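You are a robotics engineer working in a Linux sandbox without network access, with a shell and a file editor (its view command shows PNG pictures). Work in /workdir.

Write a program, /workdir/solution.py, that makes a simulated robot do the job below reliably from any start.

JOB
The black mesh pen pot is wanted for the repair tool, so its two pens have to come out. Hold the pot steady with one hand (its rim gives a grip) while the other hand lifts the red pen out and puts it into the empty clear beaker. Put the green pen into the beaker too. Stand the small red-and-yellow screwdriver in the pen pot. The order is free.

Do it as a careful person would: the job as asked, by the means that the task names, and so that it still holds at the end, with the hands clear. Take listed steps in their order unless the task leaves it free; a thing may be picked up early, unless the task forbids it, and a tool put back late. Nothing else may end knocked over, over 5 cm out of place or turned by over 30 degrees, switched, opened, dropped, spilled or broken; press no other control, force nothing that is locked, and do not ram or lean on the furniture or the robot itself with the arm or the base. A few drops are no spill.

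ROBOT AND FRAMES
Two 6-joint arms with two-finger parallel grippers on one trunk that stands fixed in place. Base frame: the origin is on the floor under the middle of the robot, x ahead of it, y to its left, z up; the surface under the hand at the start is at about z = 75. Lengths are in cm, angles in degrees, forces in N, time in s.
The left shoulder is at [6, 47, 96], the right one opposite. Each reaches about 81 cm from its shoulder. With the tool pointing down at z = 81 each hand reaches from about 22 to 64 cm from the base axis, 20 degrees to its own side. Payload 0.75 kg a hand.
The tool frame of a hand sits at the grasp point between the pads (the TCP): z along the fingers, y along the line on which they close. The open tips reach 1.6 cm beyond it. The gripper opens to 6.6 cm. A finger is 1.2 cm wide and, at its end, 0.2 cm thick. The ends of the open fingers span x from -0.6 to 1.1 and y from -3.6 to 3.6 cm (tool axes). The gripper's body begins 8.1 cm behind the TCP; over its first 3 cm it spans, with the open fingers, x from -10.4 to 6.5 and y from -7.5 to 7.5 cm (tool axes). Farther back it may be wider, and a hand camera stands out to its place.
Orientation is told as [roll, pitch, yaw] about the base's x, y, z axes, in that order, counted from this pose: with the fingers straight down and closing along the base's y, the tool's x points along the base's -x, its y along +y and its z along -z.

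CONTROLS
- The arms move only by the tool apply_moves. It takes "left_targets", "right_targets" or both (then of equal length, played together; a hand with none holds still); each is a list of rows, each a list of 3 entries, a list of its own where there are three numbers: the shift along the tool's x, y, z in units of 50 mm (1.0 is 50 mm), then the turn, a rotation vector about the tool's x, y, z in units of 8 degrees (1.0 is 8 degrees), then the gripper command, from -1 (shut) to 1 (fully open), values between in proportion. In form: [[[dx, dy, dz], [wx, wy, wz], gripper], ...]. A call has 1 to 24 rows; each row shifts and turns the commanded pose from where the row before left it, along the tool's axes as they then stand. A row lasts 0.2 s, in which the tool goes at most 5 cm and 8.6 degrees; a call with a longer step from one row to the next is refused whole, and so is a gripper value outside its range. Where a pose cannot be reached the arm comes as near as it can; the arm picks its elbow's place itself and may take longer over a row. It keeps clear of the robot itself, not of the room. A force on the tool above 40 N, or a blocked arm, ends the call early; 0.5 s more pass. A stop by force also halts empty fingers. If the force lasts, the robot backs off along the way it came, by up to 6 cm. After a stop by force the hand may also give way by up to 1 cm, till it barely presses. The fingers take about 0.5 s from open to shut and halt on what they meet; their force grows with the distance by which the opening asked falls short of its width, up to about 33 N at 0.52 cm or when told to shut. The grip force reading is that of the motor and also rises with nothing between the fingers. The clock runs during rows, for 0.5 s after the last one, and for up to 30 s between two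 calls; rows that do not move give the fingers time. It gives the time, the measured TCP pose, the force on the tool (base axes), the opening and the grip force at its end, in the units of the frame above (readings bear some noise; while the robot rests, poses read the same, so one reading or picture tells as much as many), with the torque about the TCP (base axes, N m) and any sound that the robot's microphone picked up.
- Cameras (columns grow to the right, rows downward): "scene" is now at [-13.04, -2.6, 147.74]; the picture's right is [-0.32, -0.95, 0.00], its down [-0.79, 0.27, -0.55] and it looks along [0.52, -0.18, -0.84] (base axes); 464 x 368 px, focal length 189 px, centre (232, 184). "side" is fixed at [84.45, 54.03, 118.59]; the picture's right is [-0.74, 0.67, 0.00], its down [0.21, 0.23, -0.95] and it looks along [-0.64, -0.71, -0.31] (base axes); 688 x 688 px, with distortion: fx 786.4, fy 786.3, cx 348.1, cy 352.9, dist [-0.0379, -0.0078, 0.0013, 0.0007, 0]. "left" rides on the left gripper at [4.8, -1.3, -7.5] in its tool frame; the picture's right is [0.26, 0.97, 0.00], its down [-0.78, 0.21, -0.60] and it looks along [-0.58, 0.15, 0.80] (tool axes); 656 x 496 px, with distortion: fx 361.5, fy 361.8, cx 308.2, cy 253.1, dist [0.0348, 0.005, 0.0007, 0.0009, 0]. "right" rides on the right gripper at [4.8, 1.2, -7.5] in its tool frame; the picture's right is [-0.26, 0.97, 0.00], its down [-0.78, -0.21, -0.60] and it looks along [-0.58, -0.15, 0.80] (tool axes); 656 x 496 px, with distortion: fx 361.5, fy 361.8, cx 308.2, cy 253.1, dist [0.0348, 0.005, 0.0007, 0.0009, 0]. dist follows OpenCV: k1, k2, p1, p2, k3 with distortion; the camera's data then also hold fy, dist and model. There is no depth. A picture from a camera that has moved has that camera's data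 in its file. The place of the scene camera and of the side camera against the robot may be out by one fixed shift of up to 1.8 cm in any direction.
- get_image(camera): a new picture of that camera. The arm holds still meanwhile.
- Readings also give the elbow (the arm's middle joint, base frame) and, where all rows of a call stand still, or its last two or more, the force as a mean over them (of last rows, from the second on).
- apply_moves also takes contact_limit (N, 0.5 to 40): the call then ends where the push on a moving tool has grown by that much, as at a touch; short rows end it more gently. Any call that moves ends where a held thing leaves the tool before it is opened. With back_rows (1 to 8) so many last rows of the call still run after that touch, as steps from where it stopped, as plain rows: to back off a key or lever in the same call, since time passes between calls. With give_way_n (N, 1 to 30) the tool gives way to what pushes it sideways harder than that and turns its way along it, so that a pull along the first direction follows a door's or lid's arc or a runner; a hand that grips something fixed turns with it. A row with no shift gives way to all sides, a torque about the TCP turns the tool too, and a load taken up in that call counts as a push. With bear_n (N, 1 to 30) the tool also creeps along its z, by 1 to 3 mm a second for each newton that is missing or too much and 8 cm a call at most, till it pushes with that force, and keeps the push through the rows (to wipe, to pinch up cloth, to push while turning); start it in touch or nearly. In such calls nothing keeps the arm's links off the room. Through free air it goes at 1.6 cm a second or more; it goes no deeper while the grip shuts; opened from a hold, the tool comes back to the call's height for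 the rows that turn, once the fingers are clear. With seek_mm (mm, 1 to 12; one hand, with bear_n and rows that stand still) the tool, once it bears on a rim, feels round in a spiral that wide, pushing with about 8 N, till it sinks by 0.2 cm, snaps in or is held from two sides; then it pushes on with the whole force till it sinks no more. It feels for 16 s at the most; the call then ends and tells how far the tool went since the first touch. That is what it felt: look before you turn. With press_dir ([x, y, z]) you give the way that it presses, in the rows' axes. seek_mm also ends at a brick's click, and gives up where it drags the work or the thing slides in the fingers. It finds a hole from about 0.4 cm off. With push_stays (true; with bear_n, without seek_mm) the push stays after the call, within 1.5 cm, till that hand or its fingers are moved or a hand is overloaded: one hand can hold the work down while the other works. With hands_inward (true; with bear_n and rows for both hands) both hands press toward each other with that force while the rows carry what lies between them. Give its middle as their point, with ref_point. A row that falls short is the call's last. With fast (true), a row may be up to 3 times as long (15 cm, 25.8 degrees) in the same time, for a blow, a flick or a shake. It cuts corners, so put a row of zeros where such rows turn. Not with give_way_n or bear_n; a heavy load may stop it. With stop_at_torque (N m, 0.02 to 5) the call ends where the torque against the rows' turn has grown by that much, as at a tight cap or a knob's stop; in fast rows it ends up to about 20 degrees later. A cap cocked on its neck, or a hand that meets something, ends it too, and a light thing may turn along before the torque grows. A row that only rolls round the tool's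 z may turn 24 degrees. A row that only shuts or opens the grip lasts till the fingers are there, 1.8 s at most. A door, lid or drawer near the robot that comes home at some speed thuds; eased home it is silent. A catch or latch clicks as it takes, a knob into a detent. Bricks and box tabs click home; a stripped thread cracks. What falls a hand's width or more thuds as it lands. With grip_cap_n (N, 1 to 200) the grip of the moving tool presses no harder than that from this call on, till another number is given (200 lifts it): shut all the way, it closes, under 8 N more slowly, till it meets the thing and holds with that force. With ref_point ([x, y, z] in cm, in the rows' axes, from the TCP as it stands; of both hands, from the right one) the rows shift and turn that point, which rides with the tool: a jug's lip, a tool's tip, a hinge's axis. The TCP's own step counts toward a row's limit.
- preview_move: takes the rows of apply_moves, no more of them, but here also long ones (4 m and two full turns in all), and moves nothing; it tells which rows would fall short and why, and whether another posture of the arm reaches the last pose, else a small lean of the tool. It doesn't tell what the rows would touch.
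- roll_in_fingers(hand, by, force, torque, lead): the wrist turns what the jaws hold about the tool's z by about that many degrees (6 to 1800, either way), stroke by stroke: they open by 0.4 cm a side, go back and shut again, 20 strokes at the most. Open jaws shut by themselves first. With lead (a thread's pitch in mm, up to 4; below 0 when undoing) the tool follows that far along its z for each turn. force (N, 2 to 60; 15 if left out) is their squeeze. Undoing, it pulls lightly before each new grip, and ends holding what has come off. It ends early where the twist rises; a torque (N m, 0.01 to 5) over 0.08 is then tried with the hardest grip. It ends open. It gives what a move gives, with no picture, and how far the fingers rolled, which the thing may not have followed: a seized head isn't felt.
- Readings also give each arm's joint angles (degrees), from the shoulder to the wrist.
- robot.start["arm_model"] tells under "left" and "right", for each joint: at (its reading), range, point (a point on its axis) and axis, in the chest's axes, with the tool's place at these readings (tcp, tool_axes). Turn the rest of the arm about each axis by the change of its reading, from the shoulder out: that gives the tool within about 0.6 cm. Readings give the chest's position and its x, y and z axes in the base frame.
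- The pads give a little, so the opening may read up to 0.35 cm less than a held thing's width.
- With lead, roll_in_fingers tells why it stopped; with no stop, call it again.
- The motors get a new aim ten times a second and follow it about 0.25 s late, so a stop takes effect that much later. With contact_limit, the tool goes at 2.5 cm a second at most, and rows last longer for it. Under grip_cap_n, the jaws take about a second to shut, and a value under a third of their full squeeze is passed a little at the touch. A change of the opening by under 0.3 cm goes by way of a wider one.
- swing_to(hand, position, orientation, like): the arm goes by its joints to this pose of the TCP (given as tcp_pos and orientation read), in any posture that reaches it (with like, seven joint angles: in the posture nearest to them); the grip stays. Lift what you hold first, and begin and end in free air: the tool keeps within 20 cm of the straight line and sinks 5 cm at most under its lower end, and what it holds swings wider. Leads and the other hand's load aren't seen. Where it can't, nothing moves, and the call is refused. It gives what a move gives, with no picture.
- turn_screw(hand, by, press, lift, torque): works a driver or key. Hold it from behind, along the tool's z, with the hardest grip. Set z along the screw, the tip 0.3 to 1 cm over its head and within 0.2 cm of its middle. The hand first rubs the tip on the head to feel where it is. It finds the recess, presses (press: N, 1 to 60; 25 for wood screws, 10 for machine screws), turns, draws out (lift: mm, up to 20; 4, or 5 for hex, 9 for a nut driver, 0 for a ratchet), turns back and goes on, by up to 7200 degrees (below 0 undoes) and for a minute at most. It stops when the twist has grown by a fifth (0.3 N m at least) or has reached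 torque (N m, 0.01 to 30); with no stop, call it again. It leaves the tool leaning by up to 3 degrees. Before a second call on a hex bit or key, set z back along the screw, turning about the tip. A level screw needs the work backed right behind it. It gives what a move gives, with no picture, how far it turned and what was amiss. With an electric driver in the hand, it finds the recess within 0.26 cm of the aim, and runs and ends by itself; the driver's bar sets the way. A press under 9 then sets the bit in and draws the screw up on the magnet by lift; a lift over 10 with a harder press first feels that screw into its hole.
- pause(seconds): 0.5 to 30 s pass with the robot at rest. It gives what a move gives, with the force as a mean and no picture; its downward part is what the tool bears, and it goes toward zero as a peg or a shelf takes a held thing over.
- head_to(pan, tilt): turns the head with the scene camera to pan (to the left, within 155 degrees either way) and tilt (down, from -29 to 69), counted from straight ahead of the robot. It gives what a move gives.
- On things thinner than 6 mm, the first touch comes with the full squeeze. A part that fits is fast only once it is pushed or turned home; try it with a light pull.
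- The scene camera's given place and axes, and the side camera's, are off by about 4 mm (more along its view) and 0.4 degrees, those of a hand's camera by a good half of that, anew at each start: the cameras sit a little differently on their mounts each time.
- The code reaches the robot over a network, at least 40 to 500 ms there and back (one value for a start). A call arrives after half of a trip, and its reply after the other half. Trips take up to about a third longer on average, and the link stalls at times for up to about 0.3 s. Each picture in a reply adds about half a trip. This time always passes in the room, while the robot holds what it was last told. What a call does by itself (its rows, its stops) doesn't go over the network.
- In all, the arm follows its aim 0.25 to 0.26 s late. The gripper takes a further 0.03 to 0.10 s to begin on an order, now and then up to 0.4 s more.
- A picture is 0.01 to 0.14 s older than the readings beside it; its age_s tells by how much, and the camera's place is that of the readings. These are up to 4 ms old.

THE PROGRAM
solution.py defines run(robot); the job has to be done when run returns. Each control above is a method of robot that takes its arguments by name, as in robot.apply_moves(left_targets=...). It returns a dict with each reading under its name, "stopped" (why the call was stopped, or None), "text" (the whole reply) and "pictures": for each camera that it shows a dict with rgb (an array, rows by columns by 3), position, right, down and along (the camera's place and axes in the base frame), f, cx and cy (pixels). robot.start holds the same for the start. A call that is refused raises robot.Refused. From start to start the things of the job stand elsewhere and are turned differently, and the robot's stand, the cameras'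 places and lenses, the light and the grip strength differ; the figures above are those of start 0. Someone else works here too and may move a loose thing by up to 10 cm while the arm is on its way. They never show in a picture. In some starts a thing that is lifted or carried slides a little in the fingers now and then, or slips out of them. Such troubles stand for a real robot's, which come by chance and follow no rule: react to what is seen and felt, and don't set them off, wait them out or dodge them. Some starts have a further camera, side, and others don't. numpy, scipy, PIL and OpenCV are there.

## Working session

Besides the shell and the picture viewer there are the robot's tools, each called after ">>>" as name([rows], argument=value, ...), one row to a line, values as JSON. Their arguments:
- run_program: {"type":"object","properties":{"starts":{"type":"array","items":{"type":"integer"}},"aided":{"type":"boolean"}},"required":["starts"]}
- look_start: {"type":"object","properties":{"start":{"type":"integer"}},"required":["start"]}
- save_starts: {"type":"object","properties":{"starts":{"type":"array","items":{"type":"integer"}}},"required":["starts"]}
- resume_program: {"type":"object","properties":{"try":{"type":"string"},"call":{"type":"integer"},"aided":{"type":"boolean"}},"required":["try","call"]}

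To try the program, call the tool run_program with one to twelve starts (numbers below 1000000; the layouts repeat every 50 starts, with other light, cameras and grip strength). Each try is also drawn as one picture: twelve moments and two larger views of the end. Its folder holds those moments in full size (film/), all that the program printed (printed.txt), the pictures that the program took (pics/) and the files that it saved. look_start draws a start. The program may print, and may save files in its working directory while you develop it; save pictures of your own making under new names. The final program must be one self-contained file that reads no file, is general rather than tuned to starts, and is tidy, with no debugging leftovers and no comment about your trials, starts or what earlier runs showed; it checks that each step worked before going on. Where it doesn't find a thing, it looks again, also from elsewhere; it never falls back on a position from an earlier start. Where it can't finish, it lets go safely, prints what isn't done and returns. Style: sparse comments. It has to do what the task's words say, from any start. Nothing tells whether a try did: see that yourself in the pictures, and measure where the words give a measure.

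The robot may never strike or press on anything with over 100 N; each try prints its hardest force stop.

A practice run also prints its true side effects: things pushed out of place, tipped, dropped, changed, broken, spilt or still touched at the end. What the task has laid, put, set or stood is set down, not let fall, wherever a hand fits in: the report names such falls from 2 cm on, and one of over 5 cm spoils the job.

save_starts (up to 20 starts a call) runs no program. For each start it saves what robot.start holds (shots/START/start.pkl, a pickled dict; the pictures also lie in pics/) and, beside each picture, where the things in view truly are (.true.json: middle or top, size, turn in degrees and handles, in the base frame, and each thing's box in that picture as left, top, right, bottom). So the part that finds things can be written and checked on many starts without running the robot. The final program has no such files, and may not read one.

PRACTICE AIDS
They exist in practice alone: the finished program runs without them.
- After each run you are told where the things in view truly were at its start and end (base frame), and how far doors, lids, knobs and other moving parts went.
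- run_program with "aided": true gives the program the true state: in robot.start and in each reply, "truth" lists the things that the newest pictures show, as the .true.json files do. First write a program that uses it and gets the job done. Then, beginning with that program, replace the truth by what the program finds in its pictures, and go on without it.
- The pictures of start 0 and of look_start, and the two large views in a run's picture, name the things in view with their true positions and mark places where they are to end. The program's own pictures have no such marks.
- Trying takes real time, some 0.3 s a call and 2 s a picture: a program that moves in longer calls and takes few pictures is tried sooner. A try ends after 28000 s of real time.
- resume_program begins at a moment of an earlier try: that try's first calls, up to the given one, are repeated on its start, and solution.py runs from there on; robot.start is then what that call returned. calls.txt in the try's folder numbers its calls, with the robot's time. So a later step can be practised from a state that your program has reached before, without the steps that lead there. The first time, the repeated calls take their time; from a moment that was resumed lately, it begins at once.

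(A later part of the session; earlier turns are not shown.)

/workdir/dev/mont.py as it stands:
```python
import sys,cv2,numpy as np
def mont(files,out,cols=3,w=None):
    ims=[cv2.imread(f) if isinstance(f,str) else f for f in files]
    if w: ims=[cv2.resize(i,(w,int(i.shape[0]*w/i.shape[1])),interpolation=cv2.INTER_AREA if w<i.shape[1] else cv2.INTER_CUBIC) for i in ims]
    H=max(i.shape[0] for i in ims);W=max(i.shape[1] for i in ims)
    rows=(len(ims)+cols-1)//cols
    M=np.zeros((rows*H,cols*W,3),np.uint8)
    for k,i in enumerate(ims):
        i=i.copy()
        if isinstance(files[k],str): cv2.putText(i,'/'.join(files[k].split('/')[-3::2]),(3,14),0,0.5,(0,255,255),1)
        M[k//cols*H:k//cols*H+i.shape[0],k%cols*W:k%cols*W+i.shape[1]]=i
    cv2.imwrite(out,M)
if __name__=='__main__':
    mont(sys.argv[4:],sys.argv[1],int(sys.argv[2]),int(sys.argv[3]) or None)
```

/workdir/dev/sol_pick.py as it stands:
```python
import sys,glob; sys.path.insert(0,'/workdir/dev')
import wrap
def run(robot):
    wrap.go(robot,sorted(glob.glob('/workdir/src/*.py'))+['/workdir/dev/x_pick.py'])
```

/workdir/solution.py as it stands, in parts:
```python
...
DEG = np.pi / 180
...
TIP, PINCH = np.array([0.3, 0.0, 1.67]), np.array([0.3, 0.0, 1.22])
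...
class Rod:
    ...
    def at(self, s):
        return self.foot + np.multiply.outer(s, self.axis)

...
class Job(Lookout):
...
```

View /tmp/a.png

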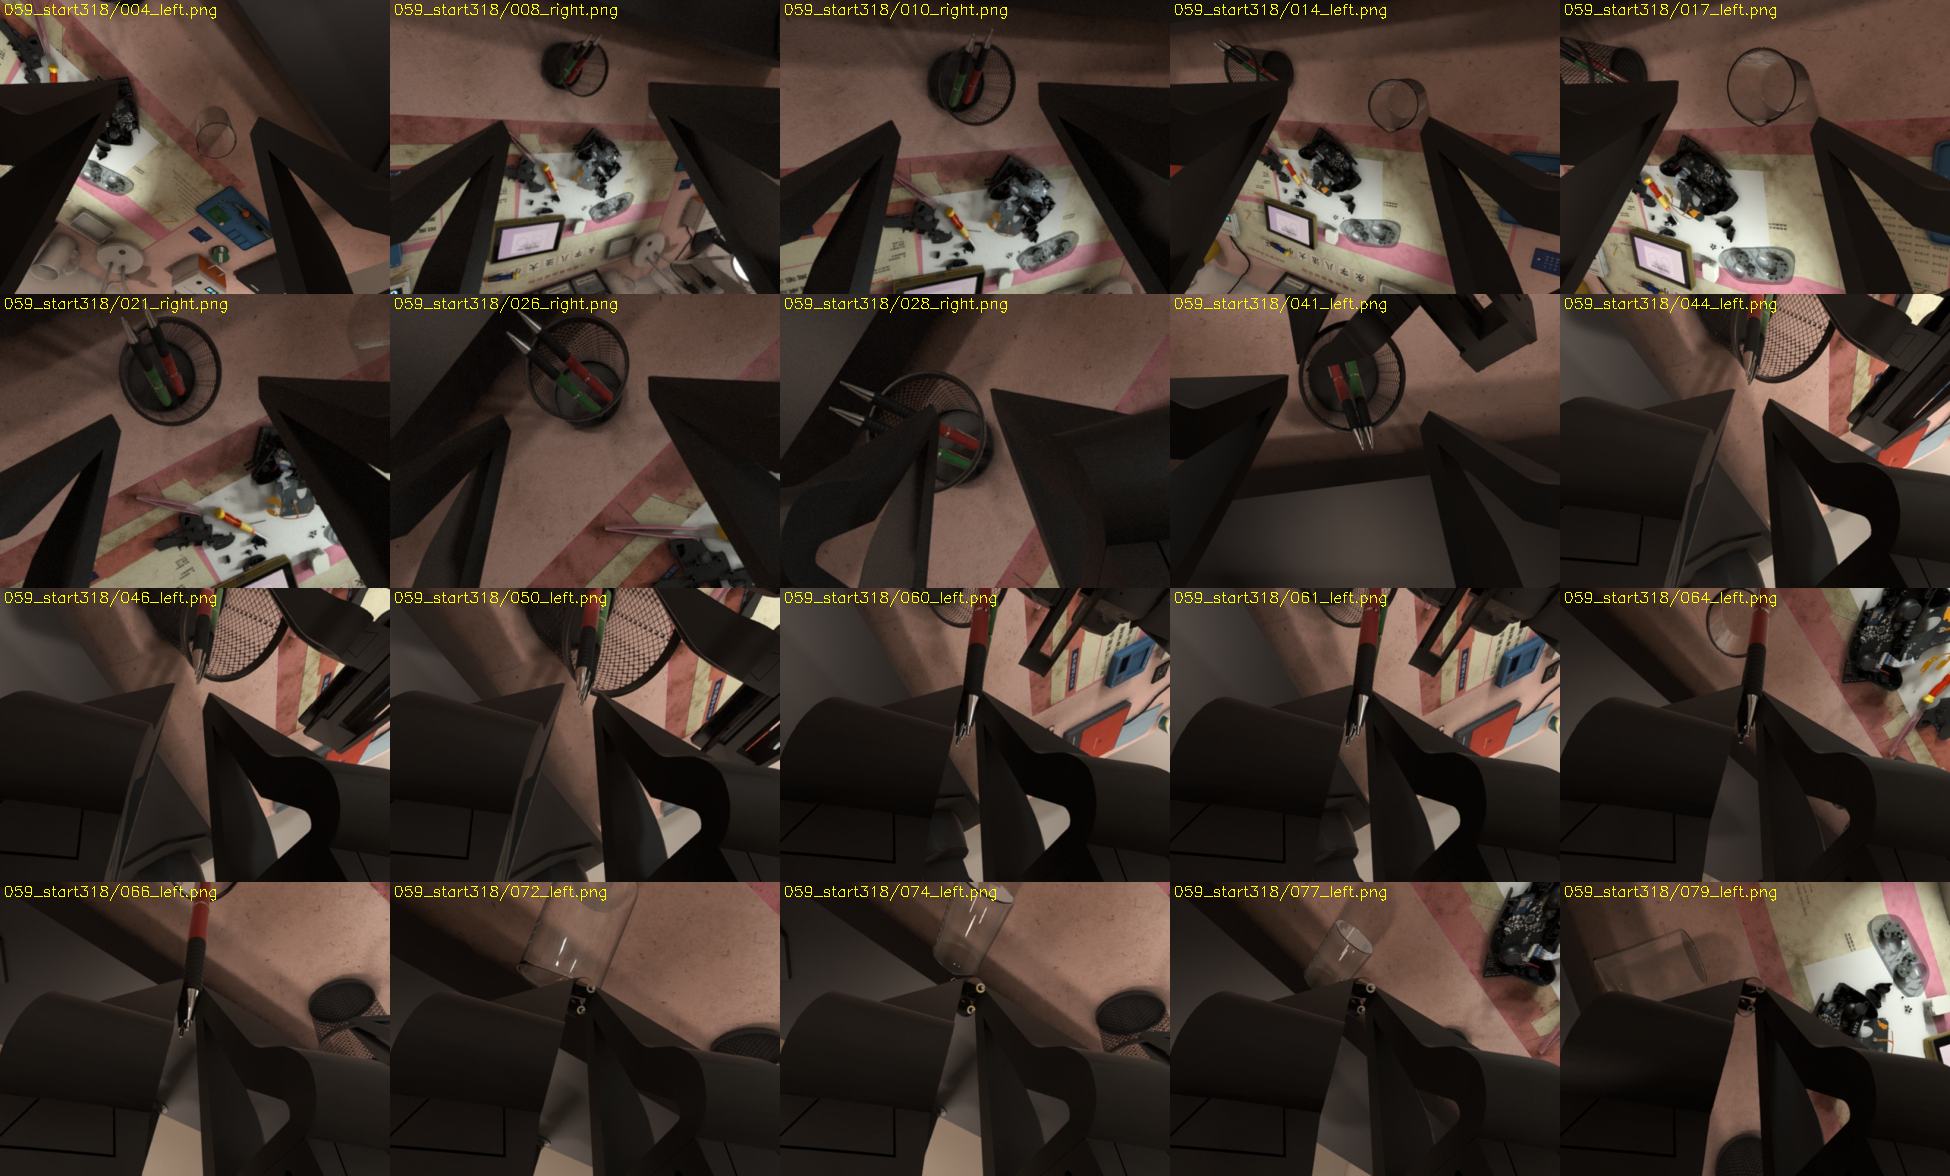

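```bash
cd /workdir && for r in 040 044 059; do echo run $r; cat runs/${r}_*/printed.txt | grep -v "beaker was not found\|^Done" | cut -c1-70 | sort | uniq -c | sort -rn; done; cat src/g_plan.py
```

```text
run 040
      3 Setback: the pen pot is not under the hand.
      2 Setback: the red pen is not in the fingers.
      1 Setback: the right arm stopped: stopped in row 1 (right hand): the hel
      1 Setback: the left arm stopped: stopped in row 9 (left hand): the held 
      1 Setback: the green pen is not where it was.
      1 Setback: the fingers missed the red pen.
      1 Setback: something is in the way of the left hand.
      1 Setback: no free pose to look from.
run 044
      4 Setback: the pen pot is not under the hand.
      2 Setback: the red pen is not where it was.
      2 Setback: the green pen came along with the red pen.
      2 Setback: the fingers missed the red pen.
      2 Setback: something is in the way of the left hand.
      1 Setback: the screwdriver is not in the fingers.
      1 Setback: the right arm stopped: stopped in row 7 (right hand): the hel
      1 Setback: the red pen has turned in the fingers.
      1 Setback: the pot's rim is not in sight.
      1 Setback: the green pen is not where it was.
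      1 Setback: the fingers missed the green pen.
      1 Setback: the beaker is not under the hand.
      1 Setback: something is in the way of the right hand.
      1 Setback: no free pose to take the red pen.
      1 Setback: no free pose over the beaker.
run 059
      4 Setback: the fingers missed the red pen.
      2 Setback: the green pen is not where it was.
      1 Setback: the red pen is not in the fingers.
      1 Setback: the red pen came along with the green pen.
      1 Setback: the pen pot is not under the hand.
      1 Setback: the left arm stopped: stopped in row 3 (left hand): the held 
      1 Setback: the beaker is not where it was.
      1 Setback: the beaker is not under the hand.
      1 Setback: something is in the way of the left hand.
      1 Not done: the screwdriver is not in the pen pot.
      1 Not done: the red pen is not in the beaker.
      1 Not done: the green pen is not in the beaker.
# ---------------------------------------------------------------- planning

RIM_GAP, PEN_GAP, TABLE_GAP, LOOK_GAP = 2.6, 1.6, 2.2, 4.6
# The fingertips meet the table when they seem this far above a lying rod's underside.
# The screwdriver seems lower still where the camera looks straight down on it.
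TOUCH, TOUCH_FROM_ABOVE = 0.27, 0.5
# By the pivot in degrees: a cost for how badly the hand's camera sees a held rod and its goal.
BLINDNESS = (-50, -22, 0, 8, 25, 55), (2.8, 4.5, 0.7, 0, 0, 1)


class Plans:
    """Candidate poses, as arrays with one entry for each; indexing selects among them."""

    def __init__(self, **fields):
        vars(self).update(fields)

    def __getitem__(self, index):
        return Plans(**{name: values[index] for name, values in vars(self).items()})

    def best(self, count):
        """Cheap but varied ones: each is marked down for the cheaper ones that are turned alike."""
        plans = self[np.isfinite(self.cost)]
        cells = np.round(2.5 * plans.R[..., ::2]).reshape(-1, 6) @ 7 ** np.arange(6)
        order = np.lexsort((plans.cost, cells))
        rank = np.arange(len(order)) - np.searchsorted(cells[order], cells[order])
        return plans[order[np.argsort(plans.cost[order] + 200 / count * rank)[:count]]]

    def least(self):
        return self.cost.min(initial=np.inf)

    def first(self, purpose):
        if self.least() == np.inf:
            raise NoRoom(f"no free pose {purpose}")
        return self[np.argmin(self.cost)]


def penalty(value, poor, wanted):
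    """A cost that rises from 0 at the wanted value through 1 at the poor one."""
    return (shortfall(value, wanted) / (wanted - poor)) ** 2


def barrier(value, least, wanted):
    return np.where(value > least, penalty(value, least, wanted), np.inf)


class Bench:
    """What is known of the things and the arms, and the poses that it leaves free."""

    def __init__(self, robot):
        self.robot = robot
        self.left, self.right = Arm(robot, "left"), Arm(robot, "right")
        self.left.other, self.right.other = self.right, self.left
        self.vessels = self.pot, self.beaker = pen_pot(), beaker()
        self.pens, self.driver = [pen("red pen", RED), pen("green pen", GREEN)], screwdriver()
        self.red, self.rods = self.pens[0], self.pens + [self.driver]
        self.unconfirmed = set()
        self.holder = None

    def contents(self, vessel):
        return [rod for rod in self.rods if rod.place is vessel]

    @staticmethod
    def padded(arm, q, gap=None):
        """The arm's spheres, grown by what its unknown tilt may add."""
        centres, radii = arm.spheres(q, gap)
        lever = norm(centres - arm.forward(q)[0][..., None, :], axis=-1)
        return centres, radii + np.minimum(0.06 * lever, 1)

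    def room(self, arm, q, gap=None, close=False, alone=False):
        """Clearance at postures; with `close` the fingers and load may come near the work."""
        centres, radii = self.padded(arm, q, gap)
        x, y, z = np.moveaxis(centres, -1, 0)
        free = np.minimum(z - TABLE, outside(CLUTTER_FRONT - x, z - CLUTTER_TOP))
        for vessel in self.vessels:
            if vessel.foot is None:
                free = np.minimum(free, outside(STAND_FRONT - x, z - TABLE - 14))
                continue
            aside = norm(centres[..., :2] - vessel.foot[:2], axis=-1) - vessel.radius
            above = z - vessel.foot[2] - vessel.height
            berth = 0 if close else 1
            free = np.minimum(free, outside(aside - berth, above - 2 * berth))
            for top in (rod.spheres()[-4:] for rod in self.contents(vessel)):
                free = np.minimum(free, (distances(centres, top[:, :3]) - top[:, 3]).min(-1))
        if close:
            free[..., FINGERS_AND_LOAD] = np.inf
        free = np.minimum.reduce([free, outside(x - STAND_FRONT, z - STAND_TOP),
                                  outside(CORNER_X - x, CORNER_Y - y), BACK - x])
        if not alone:
            others, sizes = self.padded(arm.other, arm.other.q)
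            free = np.minimum(free, (distances(centres, others) - sizes).min(-1))
        own = distances(centres[..., HOUSING, :], centres[..., FOREARM, :]).min((-1, -2)) - 5
        return np.minimum((free - radii).min(-1), own)

    def route(self, arm, goal, gap):
        """Corners of a free way in joint space to a posture."""
        t = np.linspace(0, 1, 17)[1:, None]
        ends = np.array([arm.q, goal])
        given = self.room(arm, ends, gap)
        for count, scatter in ((1, 0), (50, 0.15), (120, 0.3), (200, 0.5)):
            share = RNG.uniform(0.15, 0.85, (count, 1))
            detour = scatter * RNG.normal(size=(count, 6)) / EFFORT ** 0.5
            via = arm.q + share * (goal - arm.q) + detour
            paths = np.concatenate([arm.q + t * (via[:, None] - arm.q),
                                    via[:, None] + t * (goal - via[:, None])], 1)
            away = distances(arm.forward(paths)[0], arm.forward(ends)[0])
            wanted = np.minimum((given - 0.3 + 0.2 * away).min(-1), 2.0)
            fine = (self.room(arm, paths, gap) > wanted).all(1) & (arm.leeway(via) > -3 * DEG)
            if fine.any():
                length = norm((via[:, None] - ends) * EFFORT, axis=-1).sum(1)
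                return [via[np.argmin(np.where(fine, length, np.inf))], goal]
        raise NoRoom(f"no free way for the {arm.name} arm")

    def rate(self, arm, plans, gap, alone=False):
        """Add the arm's share to the costs: at the entry, the pose itself and along the exit."""
        stations = [plans.entry] + [share * plans.exit for share in np.linspace(0, 1, 5)]
        plans.q = arm.solve(plans.p[:, None] + np.stack(stations, 1), plans.R[:, None])
        plans.cost = (plans.cost + 2 * barrier(arm.leeway(plans.q).min(1), 0, 15 * DEG)
                      + 4 * penalty(plans.q[:, :2, 2].min(1) - arm.crook, 22 * DEG, 36 * DEG)
                      + barrier(-np.ptp(plans.q, axis=1).max(1), -70 * DEG, -30 * DEG)
                      + 0.3 * norm((plans.q[:, 0] - arm.q) * EFFORT, axis=1))
        plans = plans.best(1500)
        plans.cost += 4 * barrier(self.room(arm, plans.q, gap, True, alone).min(1), 0, 2.2)
        return plans

    @staticmethod
    def eye_cost(arm, p, R, point):
        """A cost for the other arm's standing between a hand's camera and a point."""
        eye = (p + R @ arm.eye)[:, None]
        line = point + np.linspace(0.2, 0.9, 8)[:, None] * (eye - point)
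        centres, radii = arm.other.spheres(arm.other.q)
        return 0.5 * shortfall((distances(line, centres) - radii).min((1, 2)), 2.5)

    def view_pose(self, arm, point, distance, leans, near=None, shunned=()):
        """A posture from which the point shows above the fingers, off the shunned directions."""
        n = 3000
        back = heading(azimuths(n), RNG.uniform(*leans, n) * DEG)
        row = -0.48 if arm.load else -0.3
        sight = np.c_[RNG.uniform(-0.1, 0.1, n), np.full(n, row), np.ones(n)] @ arm.sight
        R = frame(-back, RNG.normal(size=(n, 3))) @ inverse(frame(sight, [1, 0, 0]))
        extra = RNG.exponential(0.2, n)
        p = point + back * distance * (1 + extra[:, None]) - R @ arm.eye
        q = arm.solve(p, R)
        cost = (2 * extra + barrier(arm.leeway(q), 0, 10 * DEG) + self.eye_cost(arm, p, R, point)
                + norm((q - (arm.q if near is None else near)) * EFFORT, axis=1))
        for direction in shunned:
            cost += 3 * shortfall(angle_between(back, direction), 38 * DEG)
        plans = Plans(q=q, R=R, cost=cost).best(500)
        plans.cost += barrier(self.room(arm, plans.q, None if arm.load else FULL_GAP), 0.5, 3)
        return plans.first("to look from").q

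    def rim_grasps(self, arm):
        n, pot = 700, self.pot
        radial = heading(azimuths(n))
        along = np.cross(UP, radial) * RNG.choice([-1, 1], (n, 1))
        slant = RNG.uniform(38, 60, (n, 1)) * DEG
        z = np.sin(slant) * along - np.cos(slant) * UP
        R = frame(z, np.cross(radial, z) * RNG.choice([-1, 1], (n, 1)))
        depth = 0.45 + 0.9 * np.cos(slant)
        ahead = depth * np.tan(slant) + 0.2 * (R[:, 2, :1] > 0)
        p = pot.foot + 3.62 * radial + (pot.height - depth) * UP + ahead * along - R @ TIP
        entry = 4.5 * unit(UP - z)
        cost = (2 * shortfall(-slant[:, 0], -45 * DEG)
                + 2 * barrier(finger_room(p, R, RIM_GAP, pot.spheres()), -0.3, 0.15))
        for rod in self.contents(pot):
            clear = finger_room(p + np.array([0, 0.5, 1])[:, None, None] * entry, R, RIM_GAP,
                                rod.spheres(24)[12:]).min(0)
            cost += 2 * barrier(clear, 0.3, 1.5)
        return self.rate(arm, Plans(p=p, R=R, entry=entry, exit=entry, cost=cost), RIM_GAP, True)

    @staticmethod
    def pinches(arm, rod, z):
        """Pinches across a rod; `pivot` is the angle from the tool's z to the rod's foot."""
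        closing = np.cross(z, rod.axis) * RNG.choice([-1, 1], (len(z), 1))
        R, s = frame(z, np.cross(closing, z)), RNG.uniform(*rod.grips, len(z))
        p = rod.at(s) - R @ PINCH
        pivot = np.arctan2(-R[..., 0] @ rod.axis, -z @ rod.axis)
        cost = (barrier(-angle_between(z, -UP), -72 * DEG, -30 * DEG)
                + 3 * barrier(-abs(pivot), -105 * DEG, -45 * DEG)
                + np.interp(pivot / DEG, *BLINDNESS)
                + barrier(arm.leeway(arm.solve(p, R)), 0, DEG))
        return Plans(p=p, R=R, s=s, pivot=pivot, cost=cost + 0.5 * shortfall(-s, -10.5))

    def table_grasps(self, arm, rod, alone):
        n, across = 1000, unit(np.cross(UP, rod.axis))
        z = -UP @ rotation(RNG.uniform(-50, 50, (n, 1)) * DEG * across)
        plans = self.pinches(arm, rod, z)
        lowest = (plans.p + plans.R @ TIP)[:, 2] - 0.5 * abs(plans.R[:, 2, 0])
        touch = np.where((plans.pivot > 0) & (rod is self.driver), TOUCH_FROM_ABOVE, TOUCH)
        under = rod.at(plans.s)[:, 2] - rod.radius(plans.s) + touch
        plans.p += z * ((under - lowest) / z[:, 2])[:, None]
        plans.entry, plans.exit = 5 * unit(UP - z), np.tile(7 * UP, (n, 1))
        walls = np.vstack([vessel.spheres() - [0, 0, depth, 0]
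                           for vessel in self.vessels for depth in (3, 5, 7, 9)])
        plans.cost += 6 * barrier(finger_room(plans.p, plans.R, TABLE_GAP, walls), -0.4, 1.2)
        return self.rate(arm, plans, TABLE_GAP, alone)

    def rod_grasps(self, arm, rod, alone=False):
        n, vessel = 40000, rod.place
        if vessel not in self.vessels:
            return self.table_grasps(arm, rod, alone)
        z = -heading(azimuths(n), np.arccos(RNG.uniform(0.33, 1, n)))
        plans = self.pinches(arm, rod, z)
        aside = RNG.uniform(-1, 1, (n, 3)) * [0.3, 0.6, 0] * RNG.choice([0, 1, 1], (n, 1))
        y, steep = plans.R[..., 1], RNG.choice([0, 0.4, 1, 3], (n, 1))
        plans.p += turned(plans.R, aside)
        plans.entry = 5 * unit(rod.axis + steep * (UP - y * y[:, 2:]))
        plans.exit = np.tile(vessel.foot + (vessel.height + 2.5) * UP - rod.foot, (n, 1))
        plans.cost += norm(aside, axis=1) / 2
        sight = turned(inverse(plans.R), vessel.foot + 2 * UP - plans.p - plans.entry) - arm.eye
        _, down, along = arm.sight @ sight.T
        plans.cost += np.minimum(penalty(np.arctan2(down, along), -34 * DEG, -26 * DEG), 4)
        body = rod.at(np.linspace(*rod.grips, 12) + 0.25)
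        plans.cost += 4 * barrier(bite(plans.p, plans.R, PEN_GAP, body), 0.1, 0.65)
        rim = vessel.spheres()
        rim = rim[norm(rim[:, :3] - rod.at(11), axis=1) < 4]
        plans = plans[finger_room(plans.p, plans.R, PEN_GAP, rim) > 0].best(n)
        way = plans.p + np.array([0, 0.12, 0.25, 0.45])[:, None, None] * plans.entry
        swept = -bite(way, plans.R, PEN_GAP, rim[:, :3]) - rim[0, 3]
        clear = np.minimum(finger_room(way, plans.R, PEN_GAP, rim), swept)
        plans.cost += 2 * barrier(clear.min(0), -0.05, 0.4)
        ends = TIP + [[x, y * (PEN_GAP / 2 + 0.12), 0] for x in (-0.4, 0, 0.4) for y in (-1, 1)]
        ends = plans.p[:, None] + ends @ inverse(plans.R)
        for other in self.contents(vessel):
            top = other.spheres(36)[20:]
            over = finger_room(plans.p + plans.entry, plans.R, PEN_GAP, top)
            past = np.cross(other.at(other.length) - ends, unit(plans.entry)[:, None])
            plans.cost += barrier(over, 0.3, 1.5) + 8 * penalty(norm(past, axis=2).min(1), 0, 0.8)
            if other is not rod:
                # A finger that comes down along a neighbour just wedges it aside.
                weight = 0.7 + 8 * angle_between(plans.entry, other.axis)
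                beside = finger_room(way, plans.R, PEN_GAP, top).min(0)
                plans.cost += weight * penalty(beside, -1, 0.2)
                plans.cost += 4 * penalty(-bite(way, plans.R, PEN_GAP, top[:, :3]).max(0), 0, 0.65)
        plans = plans.best(1500)
        plans.cost += self.eye_cost(arm, plans.p + plans.entry, plans.R, rod.at(8)) * (not alone)
        plans = self.rate(arm, plans, PEN_GAP, alone)
        # At these pivots the rod shows only between the fingers, which have to open for a look.
        opened = self.room(arm, plans.q[:, 0], LOOK_GAP, True, alone)
        plans.cost += (plans.pivot < 0) * penalty(opened, 0, 1)
        return plans

    def placings(self, arm, rod, vessel, alone=False):
        """Poses that stand the held rod on the vessel's floor, leaning toward the rim."""
        n = 10000
        foot = disc(n, vessel.bore - rod.radius(0) - 0.4)
        head = disc(n, vessel.bore - rod.girth - 0.4)
        axis = unit(head + vessel.height * UP - foot)
        R = frame(axis, RNG.normal(size=(n, 3))) @ frame(rod.axis, [0, 1, 0]).T
        margin = vessel.bore - np.maximum(norm(foot, axis=1) + rod.radius(0),
                                          norm(head, axis=1) + rod.girth)
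        gate = head * RNG.uniform(size=(n, 1))
        entry = (gate + vessel.height * UP - foot) * (1 + 2 / vessel.height)
        cost = (2 * barrier(margin, 0.3, 1.3) + 0.25 * (vessel.bore - dot(head, unit(head - foot)))
                + 1.5 * penalty(vessel.bore - norm(gate, axis=1), 1, 2.8))
        foot += vessel.foot + (FLOOR + 0.5) * UP
        plans = Plans(p=foot - R @ rod.foot, R=R, entry=entry,
                      exit=5 * unit(0.6 * UP - R[..., 2]), cost=cost)
        plans.cost += (barrier(-angle_between(R[..., 2], -UP), -80 * DEG, -35 * DEG)
                       + barrier(arm.leeway(arm.solve(plans.p, R)), 0, DEG))
        for neighbour in self.contents(vessel):
            lines = foot + np.linspace(0, 14, 20)[:, None, None, None] * [axis, unit(entry)]
            spheres = neighbour.spheres(20)
            clear = (distances(lines, spheres[:, :3]) - spheres[:, 3]).min((0, 1, 3)) - rod.girth
            plans.cost += 5 * barrier(clear, -0.2, 1.2)
            plans.cost += 2 * barrier(finger_room(plans.p, R, rod.free_gap, spheres[12:]), 0, 1)
        plans = plans.best(2500)
        over_rim = finger_room(plans.p, plans.R, rod.free_gap, vessel.spheres())
        plans.cost += 2 * barrier(over_rim, 0, 1)
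        return self.rate(arm, plans, rod.free_gap, alone)

    def transfers(self, arm, rod, vessel, alone):
        """Grasps of a rod, rated also by how well it can then be stood in the vessel."""
        plans = self.rod_grasps(arm, rod, alone)
        pivots = np.array([-90, -68, -45, -15, 5, 20, 40, 68, 90]) * DEG
        alone = alone or self.red.place is not self.pot
        costs = [self.placings(arm, rod.carried(pivot), vessel, alone).least() for pivot in pivots]
        plans.cost += 0.7 * np.interp(plans.pivot, pivots, np.minimum(costs, 30))
        return plans

    def holds(self, holder):
        """Grasps of the pot's rim, rated also by the room that they leave the other hand."""
        worker, plans = holder.other, self.rim_grasps(holder).best(150)
        centres, radii = self.padded(holder, plans.q[:, 1], 0.5)

        def beside(options):
            options = options.best(160)
            others, sizes = self.padded(worker, options.q[:, 1:], PEN_GAP)
            clear = np.reshape([((distances(others, c) - r).min(-1) - sizes).min((1, 2))
                                for c, r in zip(centres, radii)], (len(radii), len(sizes)))
            return (options.cost + 4 * barrier(clear, 0.7, 2.7)).min(1, initial=np.inf)

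        placings = self.placings(worker, self.red.carried(25 * DEG), self.beaker, alone=True)
        unheld = placings.least() + 10 * (self.red.place is self.pot)
        plans.cost += 1.3 * np.minimum(beside(placings), unheld)
        takes = np.array([beside(self.rod_grasps(worker, rod, alone=True))
                          for rod in self.pens if rod.place is self.pot])
        plans.cost += takes.min(0) + 0.5 * np.minimum(takes.max(0), 10)
        return plans
```

```bash
cd /workdir/dev && cat > x_pen.py <<'E'
def run(robot):
    import os; os.makedirs('ex',exist_ok=True)
    j=Job(robot); pk=j.pick; N=[0]
    class Done(Exception): pass
    def shot(arm,tag):
        im=robot._r.get_image(camera=arm.name)['pictures'][arm.name]['rgb'][...,::-1]
        cv2.imwrite('ex/%d%s.jpg'%(N[0],tag),(255*(im/255.)**.55).astype(np.uint8))
    def pick(arm,rod,plan):
        N[0]+=1; gr=arm.grip; other=[o for o in j.pens if o is not rod][0]
        def grip(o,**k):
            if o==0:
                def rel(r):
                    P=(r.at(np.linspace(8,13,60))-arm.p)@plan.R-PINCH; return P[np.argmin(norm(P,axis=1))].round(2)
                shot(arm,'a'); shot(arm.other,'b'); gr(o,**k); shot(arm,'c')
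                print(rod.name[0],'c%.1f s%.1f pv%.0f'%(plan.cost,plan.s,plan.pivot/DEG),'e',(arm.p-plan.p)@plan.R,rel(rod),rel(other),'g',arm.gap)
            else: gr(o,**k)
        arm.grip=grip
        try: pk(arm,rod,plan)
        finally: arm.grip=gr
        raise Done
    ta=j.tell_apart
    def tell(arm,*a): shot(arm.other,'d'); shot(arm,'e'); ta(arm,*a)
    j.pick=pick; j.tell_apart=tell
    try: j.run()
    except Done: pass
E
sed 's/x_pick/x_pen/' sol_pick.py > sol_pen.py; cp sol_pen.py ../solution.py
```

```text
(no output)
```

>>> run_program(starts=[318,300,312,323,340,334], aided=true)

```text
start 318: the program ran to its end; ended at 170 s after 65 calls; force stops 0; side effects: pen red is still touched; pen pot is still touched; picture: runs/060_start318/film.png
truly, at the start (base frame, cm): pen pot middle [27.0, -9.0, 79.9], turned -170.0 degrees; pen middle [26.1, -8.3, 81.4], turned -169.0 degrees; beaker top [32.6, 19.0, 75.4], turned 176.0 degrees; pen middle [26.5, -10.1, 81.4], turned -173.0 degrees; red screwdriver middle [53.1, -7.2, 75.7], turned -151.0 degrees; lab beaker middle [32.8, 19.0, 79.7], turned 176.0 degrees; thumb stick middle [42.6, 3.0, 78.2], turned to -0.0 degrees (shut 0.0, open 20.0); ribbon cable middle [45.4, 0.7, 77.7], turned to 0.1 degrees (shut 0.0, open 50.0); worn battery pack middle [41.8, 0.6, 75.3], turned -34.0 degrees; ribbon loop middle [47.1, -0.3, 78.1], turned to -0.0 degrees (shut 0.0, open 50.0); thumb stick middle [48.7, 6.1, 78.3], turned to -0.0 degrees (shut 0.0, open 20.0); opened gamepad middle [46.6, 3.3, 76.6], turned -90.0 degrees; pair of tweezers middle [43.2, -14.9, 75.5], turned -134.0 degrees; tweezer leg middle [42.8, -16.1, 75.5], turned to -0.0 degrees (shut 0.0, open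 4.0); flex contact pad middle [49.6, -2.7, 78.3], turned to 1.5 degrees (shut 0.0, open 50.0); flex tail middle [52.3, 2.6, 78.4], turned to -0.0 degrees (shut 0.0, open 50.0)
truly, at the end (base frame, cm): pen pot middle [26.9, -8.8, 79.9], turned -171.0 degrees; pen middle [23.4, -9.2, 93.5], turned -171.0 degrees; beaker top [32.6, 19.0, 75.4], turned 176.0 degrees; pen middle [26.4, -9.9, 81.4], turned -173.0 degrees; red screwdriver middle [53.1, -7.2, 75.7], turned -151.0 degrees; worn battery pack middle [41.8, 0.6, 75.3], turned -34.0 degrees; thumb stick middle [42.6, 3.0, 78.2], turned to -0.0 degrees (shut 0.0, open 20.0); pair of tweezers middle [43.2, -14.9, 75.5], turned -134.0 degrees; ribbon cable middle [45.4, 0.7, 77.7], turned to 0.1 degrees (shut 0.0, open 50.0); tweezer leg middle [42.8, -16.1, 75.5], turned to -0.0 degrees (shut 0.0, open 4.0); ribbon loop middle [47.1, -0.3, 78.1], turned to -0.0 degrees (shut 0.0, open 50.0); swivel cap middle [47.9, -10.1, 75.8], turned to -0.0 degrees (shut 0.0, open 360.0); flex contact pad middle [49.6, -2.7, 78.3], turned to 1.5 degrees (shut 0.0, open 50.0); opened gamepad middle [46.6, 3.3, 76.6], turned -90.0 degrees; inner frame middle [49.3, -14.3, 75.7], turned -123.0 degrees; key board middle [50.6, 0.9, 77.2], turned -90.0 degrees
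truly, parts that move: thumb stick turns from 0 (shut) to 20 (open) degrees: -0 at the start, -0 to -0 on the way, -0 at the end; ribbon cable turns from 0 (shut) to 50 (open) degrees: 0.1 at the start, 0.1 to 0.1 on the way, 0.1 at the end; ribbon loop turns from 0 (shut) to 50 (open) degrees: -0 at the start, -0 to -0 on the way, -0 at the end; thumb stick turns from 0 (shut) to 20 (open) degrees: -0 at the start, -0 to -0 on the way, -0 at the end; tweezer leg turns from 0 (shut) to 4 (open) degrees: -0 at the start, -0 to -0 on the way, -0 at the end; flex contact pad turns from 0 (shut) to 50 (open) degrees: 1.5 at the start, 1.5 to 1.5 on the way, 1.5 at the end; flex tail turns from 0 (shut) to 50 (open) degrees: -0 at the start, -0 to -0 on the way, -0 at the end; flex cable turns from 0 (shut) to 50 (open) degrees: -0 at the start, -0 to -0 on the way, -0 at the end
41 Setback: something is in the way of the left hand.
57 r c5.2 s12.1 pv25 e [-0.2   0.2  -0.09] [-0.   -0.07 -0.  ] [-0.74  0.35  0.24] g 0.79

start 300: the program ran to its end; ended at 123 s after 53 calls; force stops 0; side effects: pen red is still touched; pen pot is still touched; picture: runs/060_start300/film.png
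truly, at the start (base frame, cm): pen pot middle [23.3, -1.8, 79.9], turned 169.0 degrees; pen middle [22.7, -0.8, 81.4], turned 169.0 degrees; beaker top [33.5, 9.8, 75.4], turned 55.0 degrees; pen middle [22.4, -2.6, 81.4], turned 166.0 degrees; red screwdriver middle [53.1, -12.2, 75.7], turned -151.0 degrees; pen pot top [23.3, -1.8, 75.4], turned 169.0 degrees; lab beaker middle [33.4, 9.7, 79.7], turned 55.0 degrees; thumb stick middle [42.6, -2.0, 78.2], turned to -0.0 degrees (shut 0.0, open 20.0); thumb stick middle [48.7, 1.1, 78.3], turned to -0.0 degrees (shut 0.0, open 20.0); opened gamepad middle [46.6, -1.6, 76.6], turned -90.0 degrees; ribbon cable middle [45.4, -4.3, 77.7], turned to 0.1 degrees (shut 0.0, open 50.0); worn battery pack middle [41.8, -4.4, 75.3], turned -34.0 degrees; ribbon loop middle [47.1, -5.3, 78.1], turned to -0.0 degrees (shut 0.0, open 50.0); flex tail middle [52.3, -2.4, 78.4], turned to -0.0 degrees (shut 0.0, open 50.0); key board middle [50.6, -4.1, 77.2], turned -90.0 degrees; flex contact pad middle [49.6, -7.6, 78.3], turned to 1.5 degrees (shut 0.0, open 50.0)
truly, at the end (base frame, cm): pen pot middle [23.5, -1.3, 79.9], turned 168.0 degrees; pen middle [19.6, -0.3, 93.1], turned 163.0 degrees; beaker top [33.5, 9.8, 75.4], turned 55.0 degrees; pen middle [22.8, -1.3, 81.2], turned 162.0 degrees; red screwdriver middle [53.1, -12.2, 75.7], turned -151.0 degrees; pen pot top [23.5, -1.3, 75.4], turned 168.0 degrees; lab beaker middle [33.4, 9.7, 79.7], turned 55.0 degrees; thumb stick middle [42.6, -2.0, 78.2], turned to -0.0 degrees (shut 0.0, open 20.0); worn battery pack middle [41.8, -4.4, 75.3], turned -34.0 degrees; ribbon cable middle [45.4, -4.3, 77.7], turned to 0.1 degrees (shut 0.0, open 50.0); opened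 gamepad middle [46.6, -1.6, 76.6], turned -90.0 degrees; ribbon loop middle [47.1, -5.3, 78.1], turned to -0.0 degrees (shut 0.0, open 50.0); thumb stick middle [48.7, 1.1, 78.3], turned to -0.0 degrees (shut 0.0, open 20.0); flex contact pad middle [49.6, -7.6, 78.3], turned to 1.5 degrees (shut 0.0, open 50.0); key board middle [50.6, -4.1, 77.2], turned -90.0 degrees; flex tail middle [52.3, -2.4, 78.4], turned to -0.0 degrees (shut 0.0, open 50.0)
truly, parts that move: thumb stick turns from 0 (shut) to 20 (open) degrees: -0 at the start, -0 to -0 on the way, -0 at the end; thumb stick turns from 0 (shut) to 20 (open) degrees: -0 at the start, -0 to -0 on the way, -0 at the end; ribbon cable turns from 0 (shut) to 50 (open) degrees: 0.1 at the start, 0.1 to 0.1 on the way, 0.1 at the end; ribbon loop turns from 0 (shut) to 50 (open) degrees: -0 at the start, -0 to -0 on the way, -0 at the end; flex tail turns from 0 (shut) to 50 (open) degrees: -0 at the start, -0 to -0 on the way, -0 at the end; flex contact pad turns from 0 (shut) to 50 (open) degrees: 1.5 at the start, 1.5 to 1.5 on the way, 1.5 at the end; tweezer leg turns from 0 (shut) to 4 (open) degrees: -0 at the start, -0 to -0 on the way, -0 at the end; test key slides from 0 (shut) to 2 (open) mm: -0 at the start, -0 to -0 on the way, -0 at the end
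45 r c5.8 s12.2 pv15 e [ 0.16  0.11 -0.16] [-0.41  0.31  0.12] [-0.94  1.14  0.09] g 0.76

start 312: the program ran to its end; ended at 152 s after 54 calls; force stops 0; side effects: pen red is still touched; pen pot is still touched; picture: runs/060_start312/film.png
truly, at the start (base frame, cm): pen pot middle [27.0, -9.1, 79.9], turned 134.0 degrees; pen middle [27.1, -8.0, 81.4], turned 135.0 degrees; beaker top [31.7, 8.0, 75.4], turned -55.0 degrees; pen middle [25.8, -9.3, 81.4], turned 131.0 degrees; red screwdriver middle [53.1, -12.2, 75.7], turned -151.0 degrees; pen pot top [27.0, -9.1, 75.4], turned 134.0 degrees; lab beaker middle [31.6, 8.1, 79.7], turned -55.0 degrees; thumb stick middle [42.6, -2.0, 78.2], turned to -0.0 degrees (shut 0.0, open 20.0); thumb stick middle [48.7, 1.1, 78.3], turned to -0.0 degrees (shut 0.0, open 20.0); ribbon cable middle [45.4, -4.3, 77.7], turned to 0.1 degrees (shut 0.0, open 50.0); ribbon loop middle [47.1, -5.3, 78.1], turned to -0.0 degrees (shut 0.0, open 50.0); opened gamepad middle [46.6, -1.7, 76.6], turned -90.0 degrees; worn battery pack middle [41.8, -4.4, 75.3], turned -34.0 degrees; flex tail middle [52.3, -2.4, 78.4], turned to -0.0 degrees (shut 0.0, open 50.0); flex contact pad middle [49.6, -7.7, 78.3], turned to 1.5 degrees (shut 0.0, open 50.0); key board middle [50.6, -4.1, 77.2], turned -90.0 degrees
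truly, at the end (base frame, cm): pen pot middle [26.6, -9.1, 79.9], turned 136.0 degrees; pen middle [24.1, -6.6, 93.2], turned 128.0 degrees; beaker top [31.7, 8.0, 75.4], turned -55.0 degrees; pen middle [25.9, -8.8, 81.3], turned 127.0 degrees; red screwdriver middle [53.1, -12.2, 75.7], turned -151.0 degrees; pen pot top [26.6, -9.1, 75.4], turned 136.0 degrees; worn battery pack middle [41.8, -4.4, 75.3], turned -34.0 degrees; pair of tweezers middle [43.2, -19.9, 75.5], turned -134.0 degrees; thumb stick middle [42.6, -2.0, 78.2], turned to -0.0 degrees (shut 0.0, open 20.0); tweezer leg middle [42.8, -21.1, 75.5], turned to -0.0 degrees (shut 0.0, open 4.0); lab beaker middle [31.6, 8.1, 79.7], turned -55.0 degrees; ribbon cable middle [45.4, -4.3, 77.7], turned to 0.1 degrees (shut 0.0, open 50.0); ribbon loop middle [47.1, -5.3, 78.1], turned to -0.0 degrees (shut 0.0, open 50.0); swivel cap middle [47.9, -15.1, 75.8], turned to -0.0 degrees (shut 0.0, open 360.0); flex contact pad middle [49.6, -7.7, 78.3], turned to 1.5 degrees (shut 0.0, open 50.0); opened gamepad middle [46.6, -1.7, 76.6], turned -90.0 degrees
truly, parts that move: thumb stick turns from 0 (shut) to 20 (open) degrees: -0 at the start, -0 to -0 on the way, -0 at the end; thumb stick turns from 0 (shut) to 20 (open) degrees: -0 at the start, -0 to -0 on the way, -0 at the end; ribbon cable turns from 0 (shut) to 50 (open) degrees: 0.1 at the start, 0.1 to 0.1 on the way, 0.1 at the end; ribbon loop turns from 0 (shut) to 50 (open) degrees: -0 at the start, -0 to -0 on the way, -0 at the end; flex tail turns from 0 (shut) to 50 (open) degrees: -0 at the start, -0 to -0 on the way, -0 at the end; flex contact pad turns from 0 (shut) to 50 (open) degrees: 1.5 at the start, 1.5 to 1.5 on the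 way, 1.5 at the end; tweezer leg turns from 0 (shut) to 4 (open) degrees: -0 at the start, -0 to -0 on the way, -0 at the end; test key slides from 0 (shut) to 2 (open) mm: -0 at the start, -0 to -0 on the way, -0 at the end
46 r c5.4 s12.2 pv15 e [ 0.2   0.03 -0.17] [-0.48  0.52  0.09] [-0.68  1.45  0.06] g 0.76

start 323: the program ran to its end; ended at 143 s after 61 calls; force stops 0; side effects: pen is still touched; pen pot is still touched; picture: runs/060_start323/film.png
truly, at the start (base frame, cm): pen pot middle [27.3, -13.5, 79.9], turned -12.0 degrees; pen middle [27.8, -14.5, 81.4], turned -12.0 degrees; beaker top [31.9, 23.5, 75.4], turned 28.0 degrees; pen middle [28.2, -12.7, 81.4], turned -15.0 degrees; red screwdriver middle [58.1, -12.2, 75.7], turned -151.0 degrees; pen pot top [27.3, -13.5, 75.4], turned -12.0 degrees; thumb stick middle [47.6, -2.0, 78.2], turned to -0.0 degrees (shut 0.0, open 20.0); lab beaker middle [31.7, 23.4, 79.7], turned 28.0 degrees; ribbon cable middle [50.4, -4.3, 77.7], turned to 0.1 degrees (shut 0.0, open 50.0); thumb stick middle [53.7, 1.1, 78.3], turned to -0.0 degrees (shut 0.0, open 20.0); worn battery pack middle [46.8, -4.4, 75.3], turned -34.0 degrees; opened gamepad middle [51.6, -1.6, 76.6], turned -90.0 degrees; ribbon loop middle [52.1, -5.3, 78.1], turned to -0.0 degrees (shut 0.0, open 50.0); flex tail middle [57.3, -2.4, 78.4], turned to -0.0 degrees (shut 0.0, open 50.0); flex contact pad middle [54.6, -7.6, 78.3], turned to 1.5 degrees (shut 0.0, open 50.0); key board middle [55.6, -4.1, 77.2], turned -90.0 degrees
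truly, at the end (base frame, cm): pen pot middle [27.1, -13.8, 80.0], turned -17.0 degrees; pen middle [27.4, -14.6, 81.3], turned -27.0 degrees; beaker top [31.9, 23.5, 75.4], turned 28.0 degrees; pen middle [30.1, -14.9, 93.1], turned -32.0 degrees; red screwdriver middle [58.1, -12.2, 75.7], turned -151.0 degrees; pen pot top [27.1, -13.8, 75.5], turned -17.0 degrees; pair of tweezers middle [48.2, -19.9, 75.5], turned -134.0 degrees; tweezer leg middle [47.8, -21.1, 75.5], turned to -0.0 degrees (shut 0.0, open 4.0); worn battery pack middle [46.8, -4.4, 75.3], turned -34.0 degrees; thumb stick middle [47.6, -2.0, 78.2], turned to -0.0 degrees (shut 0.0, open 20.0); ribbon cable middle [50.4, -4.3, 77.7], turned to 0.1 degrees (shut 0.0, open 50.0); ribbon loop middle [52.1, -5.3, 78.1], turned to -0.0 degrees (shut 0.0, open 50.0); swivel cap middle [52.9, -15.1, 75.8], turned to -0.0 degrees (shut 0.0, open 360.0); flex contact pad middle [54.6, -7.6, 78.3], turned to 1.5 degrees (shut 0.0, open 50.0); inner frame middle [54.3, -19.3, 75.7], turned -123.0 degrees; opened gamepad middle [51.6, -1.6, 76.6], turned -90.0 degrees
truly, parts that move: thumb stick turns from 0 (shut) to 20 (open) degrees: -0 at the start, -0 to -0 on the way, -0 at the end; ribbon cable turns from 0 (shut) to 50 (open) degrees: 0.1 at the start, 0.1 to 0.1 on the way, 0.1 at the end; thumb stick turns from 0 (shut) to 20 (open) degrees: -0 at the start, -0 to -0 on the way, -0 at the end; ribbon loop turns from 0 (shut) to 50 (open) degrees: -0 at the start, -0 to -0 on the way, -0 at the end; flex tail turns from 0 (shut) to 50 (open) degrees: -0 at the start, -0 to -0 on the way, -0 at the end; flex contact pad turns from 0 (shut) to 50 (open) degrees: 1.5 at the start, 1.5 to 1.5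 on the way, 1.5 at the end; tweezer leg turns from 0 (shut) to 4 (open) degrees: -0 at the start, -0 to -0 on the way, -0 at the end; swivel cap turns from 0 (shut) to 360 (open) degrees: -0 at the start, -0 to -0 on the way, -0 at the end
53 g c11.1 s12.1 pv-68 e [-0.03 -0.04  0.02] [-0.07 -0.16 -0.07] [0.31 0.22 0.66] g 0.66

start 340: the program ran to its end; ended at 127 s after 55 calls; force stops 0; side effects: pen red is still touched; pen pot is still touched; picture: runs/060_start340/film.png
truly, at the start (base frame, cm): pen pot middle [24.2, -3.1, 79.9], turned -145.0 degrees; pen middle [23.1, -2.8, 81.4], turned -144.0 degrees; beaker top [28.5, 13.2, 75.4], turned 27.0 degrees; pen middle [24.2, -4.3, 81.4], turned -148.0 degrees; red screwdriver middle [58.1, -7.2, 75.7], turned -151.0 degrees; pen pot top [24.2, -3.1, 75.4], turned -145.0 degrees; lab beaker middle [28.3, 13.1, 79.7], turned 27.0 degrees; pair of tweezers middle [48.2, -14.9, 75.5], turned -134.0 degrees; tweezer leg middle [47.8, -16.1, 75.5], turned to -0.0 degrees (shut 0.0, open 4.0); thumb stick middle [47.6, 3.0, 78.2], turned to -0.0 degrees (shut 0.0, open 20.0); ribbon cable middle [50.4, 0.7, 77.7], turned to 0.1 degrees (shut 0.0, open 50.0); worn battery pack middle [46.8, 0.6, 75.3], turned -34.0 degrees; ribbon loop middle [52.1, -0.3, 78.1], turned to -0.0 degrees (shut 0.0, open 50.0); swivel cap middle [52.9, -10.1, 75.8], turned to -0.0 degrees (shut 0.0, open 360.0); flex contact pad middle [54.6, -2.6, 78.3], turned to 1.5 degrees (shut 0.0, open 50.0); inner frame middle [54.3, -14.3, 75.7], turned -123.0 degrees
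truly, at the end (base frame, cm): pen pot middle [23.6, -2.9, 79.9], turned -152.0 degrees; pen middle [21.3, -4.6, 93.4], turned -144.0 degrees; beaker top [28.5, 13.2, 75.4], turned 27.0 degrees; pen middle [23.5, -4.1, 81.4], turned -154.0 degrees; red screwdriver middle [58.1, -7.2, 75.7], turned -151.0 degrees; pen pot top [23.6, -2.9, 75.4], turned -152.0 degrees; lab beaker middle [28.3, 13.1, 79.7], turned 27.0 degrees; thumb stick middle [47.6, 3.0, 78.2], turned to -0.0 degrees (shut 0.0, open 20.0); worn battery pack middle [46.8, 0.6, 75.3], turned -34.0 degrees; ribbon cable middle [50.4, 0.7, 77.7], turned to 0.1 degrees (shut 0.0, open 50.0); ribbon loop middle [52.1, -0.3, 78.1], turned to -0.0 degrees (shut 0.0, open 50.0); opened gamepad middle [51.6, 3.4, 76.6], turned -90.0 degrees; pair of tweezers middle [48.2, -14.9, 75.5], turned -134.0 degrees; tweezer leg middle [47.8, -16.1, 75.5], turned to -0.0 degrees (shut 0.0, open 4.0); thumb stick middle [53.7, 6.1, 78.3], turned to -0.0 degrees (shut 0.0, open 20.0); flex contact pad middle [54.6, -2.6, 78.3], turned to 1.5 degrees (shut 0.0, open 50.0)
truly, parts that move: tweezer leg turns from 0 (shut) to 4 (open) degrees: -0 at the start, -0 to -0 on the way, -0 at the end; thumb stick turns from 0 (shut) to 20 (open) degrees: -0 at the start, -0 to -0 on the way, -0 at the end; ribbon cable turns from 0 (shut) to 50 (open) degrees: 0.1 at the start, 0.1 to 0.1 on the way, 0.1 at the end; ribbon loop turns from 0 (shut) to 50 (open) degrees: -0 at the start, -0 to -0 on the way, -0 at the end; swivel cap turns from 0 (shut) to 360 (open) degrees: -0 at the start, -0 to -0 on the way, -0 at the end; flex contact pad turns from 0 (shut) to 50 (open) degrees: 1.5 at the start, 1.5 to 1.5 on the way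, 1.5 at the end; thumb stick turns from 0 (shut) to 20 (open) degrees: -0 at the start, -0 to -0 on the way, -0 at the end; thumb stick turns from 0 (shut) to 20 (open) degrees: -0 at the start, -0 to -0 on the way, -0 at the end
47 r c5.7 s12.0 pv23 e [-0.07  0.23 -0.02] [ 0.06 -0.23  0.  ] [-0.68  0.06  0.22] g 0.78

start 334: the program ran to its end; ended at 122 s after 51 calls; force stops 0; side effects: pen is still touched; pen red is still touched; pen pot is still touched; picture: runs/060_start334/film.png
truly, at the start (base frame, cm): pen pot middle [27.6, -3.0, 79.9], turned 6.0 degrees; pen middle [28.4, -3.8, 81.4], turned 6.0 degrees; beaker top [25.8, 7.6, 75.4], turned -157.0 degrees; pen middle [28.2, -1.9, 81.4], turned 3.0 degrees; red screwdriver middle [53.1, -7.2, 75.7], turned -151.0 degrees; pen pot top [27.6, -3.0, 75.4], turned 6.0 degrees; lab beaker middle [26.0, 7.7, 79.7], turned -157.0 degrees; thumb stick middle [42.6, 3.0, 78.2], turned to -0.0 degrees (shut 0.0, open 20.0); pair of tweezers middle [43.2, -14.9, 75.5], turned -134.0 degrees; tweezer leg middle [42.8, -16.1, 75.5], turned to -0.0 degrees (shut 0.0, open 4.0); ribbon cable middle [45.4, 0.7, 77.7], turned to 0.1 degrees (shut 0.0, open 50.0); thumb stick middle [48.7, 6.1, 78.3], turned to -0.0 degrees (shut 0.0, open 20.0); worn battery pack middle [41.8, 0.6, 75.3], turned -34.0 degrees; ribbon loop middle [47.1, -0.3, 78.1], turned to -0.0 degrees (shut 0.0, open 50.0); opened gamepad middle [46.6, 3.4, 76.6], turned -90.0 degrees; swivel cap middle [47.9, -10.1, 75.8], turned to -0.0 degrees (shut 0.0, open 360.0)
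truly, at the end (base frame, cm): pen pot middle [27.3, -2.6, 80.0], turned 7.0 degrees; pen middle [31.6, -4.1, 92.8], turned 9.0 degrees; beaker top [25.8, 7.6, 75.4], turned -157.0 degrees; pen middle [30.9, -2.6, 93.2], turned -5.0 degrees; red screwdriver middle [53.1, -7.2, 75.7], turned -151.0 degrees; pen pot top [27.4, -2.5, 75.5], turned 7.0 degrees; lab beaker middle [26.0, 7.7, 79.7], turned -157.0 degrees; worn battery pack middle [41.8, 0.6, 75.3], turned -34.0 degrees; thumb stick middle [42.6, 3.0, 78.2], turned to -0.0 degrees (shut 0.0, open 20.0); ribbon cable middle [45.4, 0.7, 77.7], turned to 0.1 degrees (shut 0.0, open 50.0); ribbon loop middle [47.1, -0.3, 78.1], turned to -0.0 degrees (shut 0.0, open 50.0); pair of tweezers middle [43.2, -14.9, 75.5], turned -134.0 degrees; tweezer leg middle [42.8, -16.1, 75.5], turned to -0.0 degrees (shut 0.0, open 4.0); opened gamepad middle [46.6, 3.4, 76.6], turned -90.0 degrees; flex contact pad middle [49.6, -2.6, 78.3], turned to 1.5 degrees (shut 0.0, open 50.0); thumb stick middle [48.7, 6.1, 78.3], turned to -0.0 degrees (shut 0.0, open 20.0)
truly, parts that move: thumb stick turns from 0 (shut) to 20 (open) degrees: -0 at the start, -0 to -0 on the way, -0 at the end; tweezer leg turns from 0 (shut) to 4 (open) degrees: -0 at the start, -0 to -0 on the way, -0 at the end; ribbon cable turns from 0 (shut) to 50 (open) degrees: 0.1 at the start, 0.1 to 0.1 on the way, 0.1 at the end; thumb stick turns from 0 (shut) to 20 (open) degrees: -0 at the start, -0 to -0 on the way, -0 at the end; ribbon loop turns from 0 (shut) to 50 (open) degrees: -0 at the start, -0 to -0 on the way, -0 at the end; swivel cap turns from 0 (shut) to 360 (open) degrees: -0 at the start, -0 to -0 on the way, -0 at the end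; flex tail turns from 0 (shut) to 50 (open) degrees: -0 at the start, -0 to -0 on the way, -0 at the end; flex contact pad turns from 0 (shut) to 50 (open) degrees: 1.5 at the start, 1.5 to 1.5 on the way, 1.5 at the end
43 g c7.6 s12.1 pv26 e [ 0.05 -0.09 -0.23] [-0.21  0.36  0.07] [-0.96 -0.08  0.34] g 0.78
```

```bash
cd /workdir && python dev/mont.py /tmp/a.png 5 400 $(for s in 318 300 312 323 340 334; do ls runs/060_start$s/ex/*.jpg | tail -5 | awk '{a[NR]=$0} END{print a[1],a[3],a[5],a[2],a[4]}'; done)
```

```text
(no output)
```

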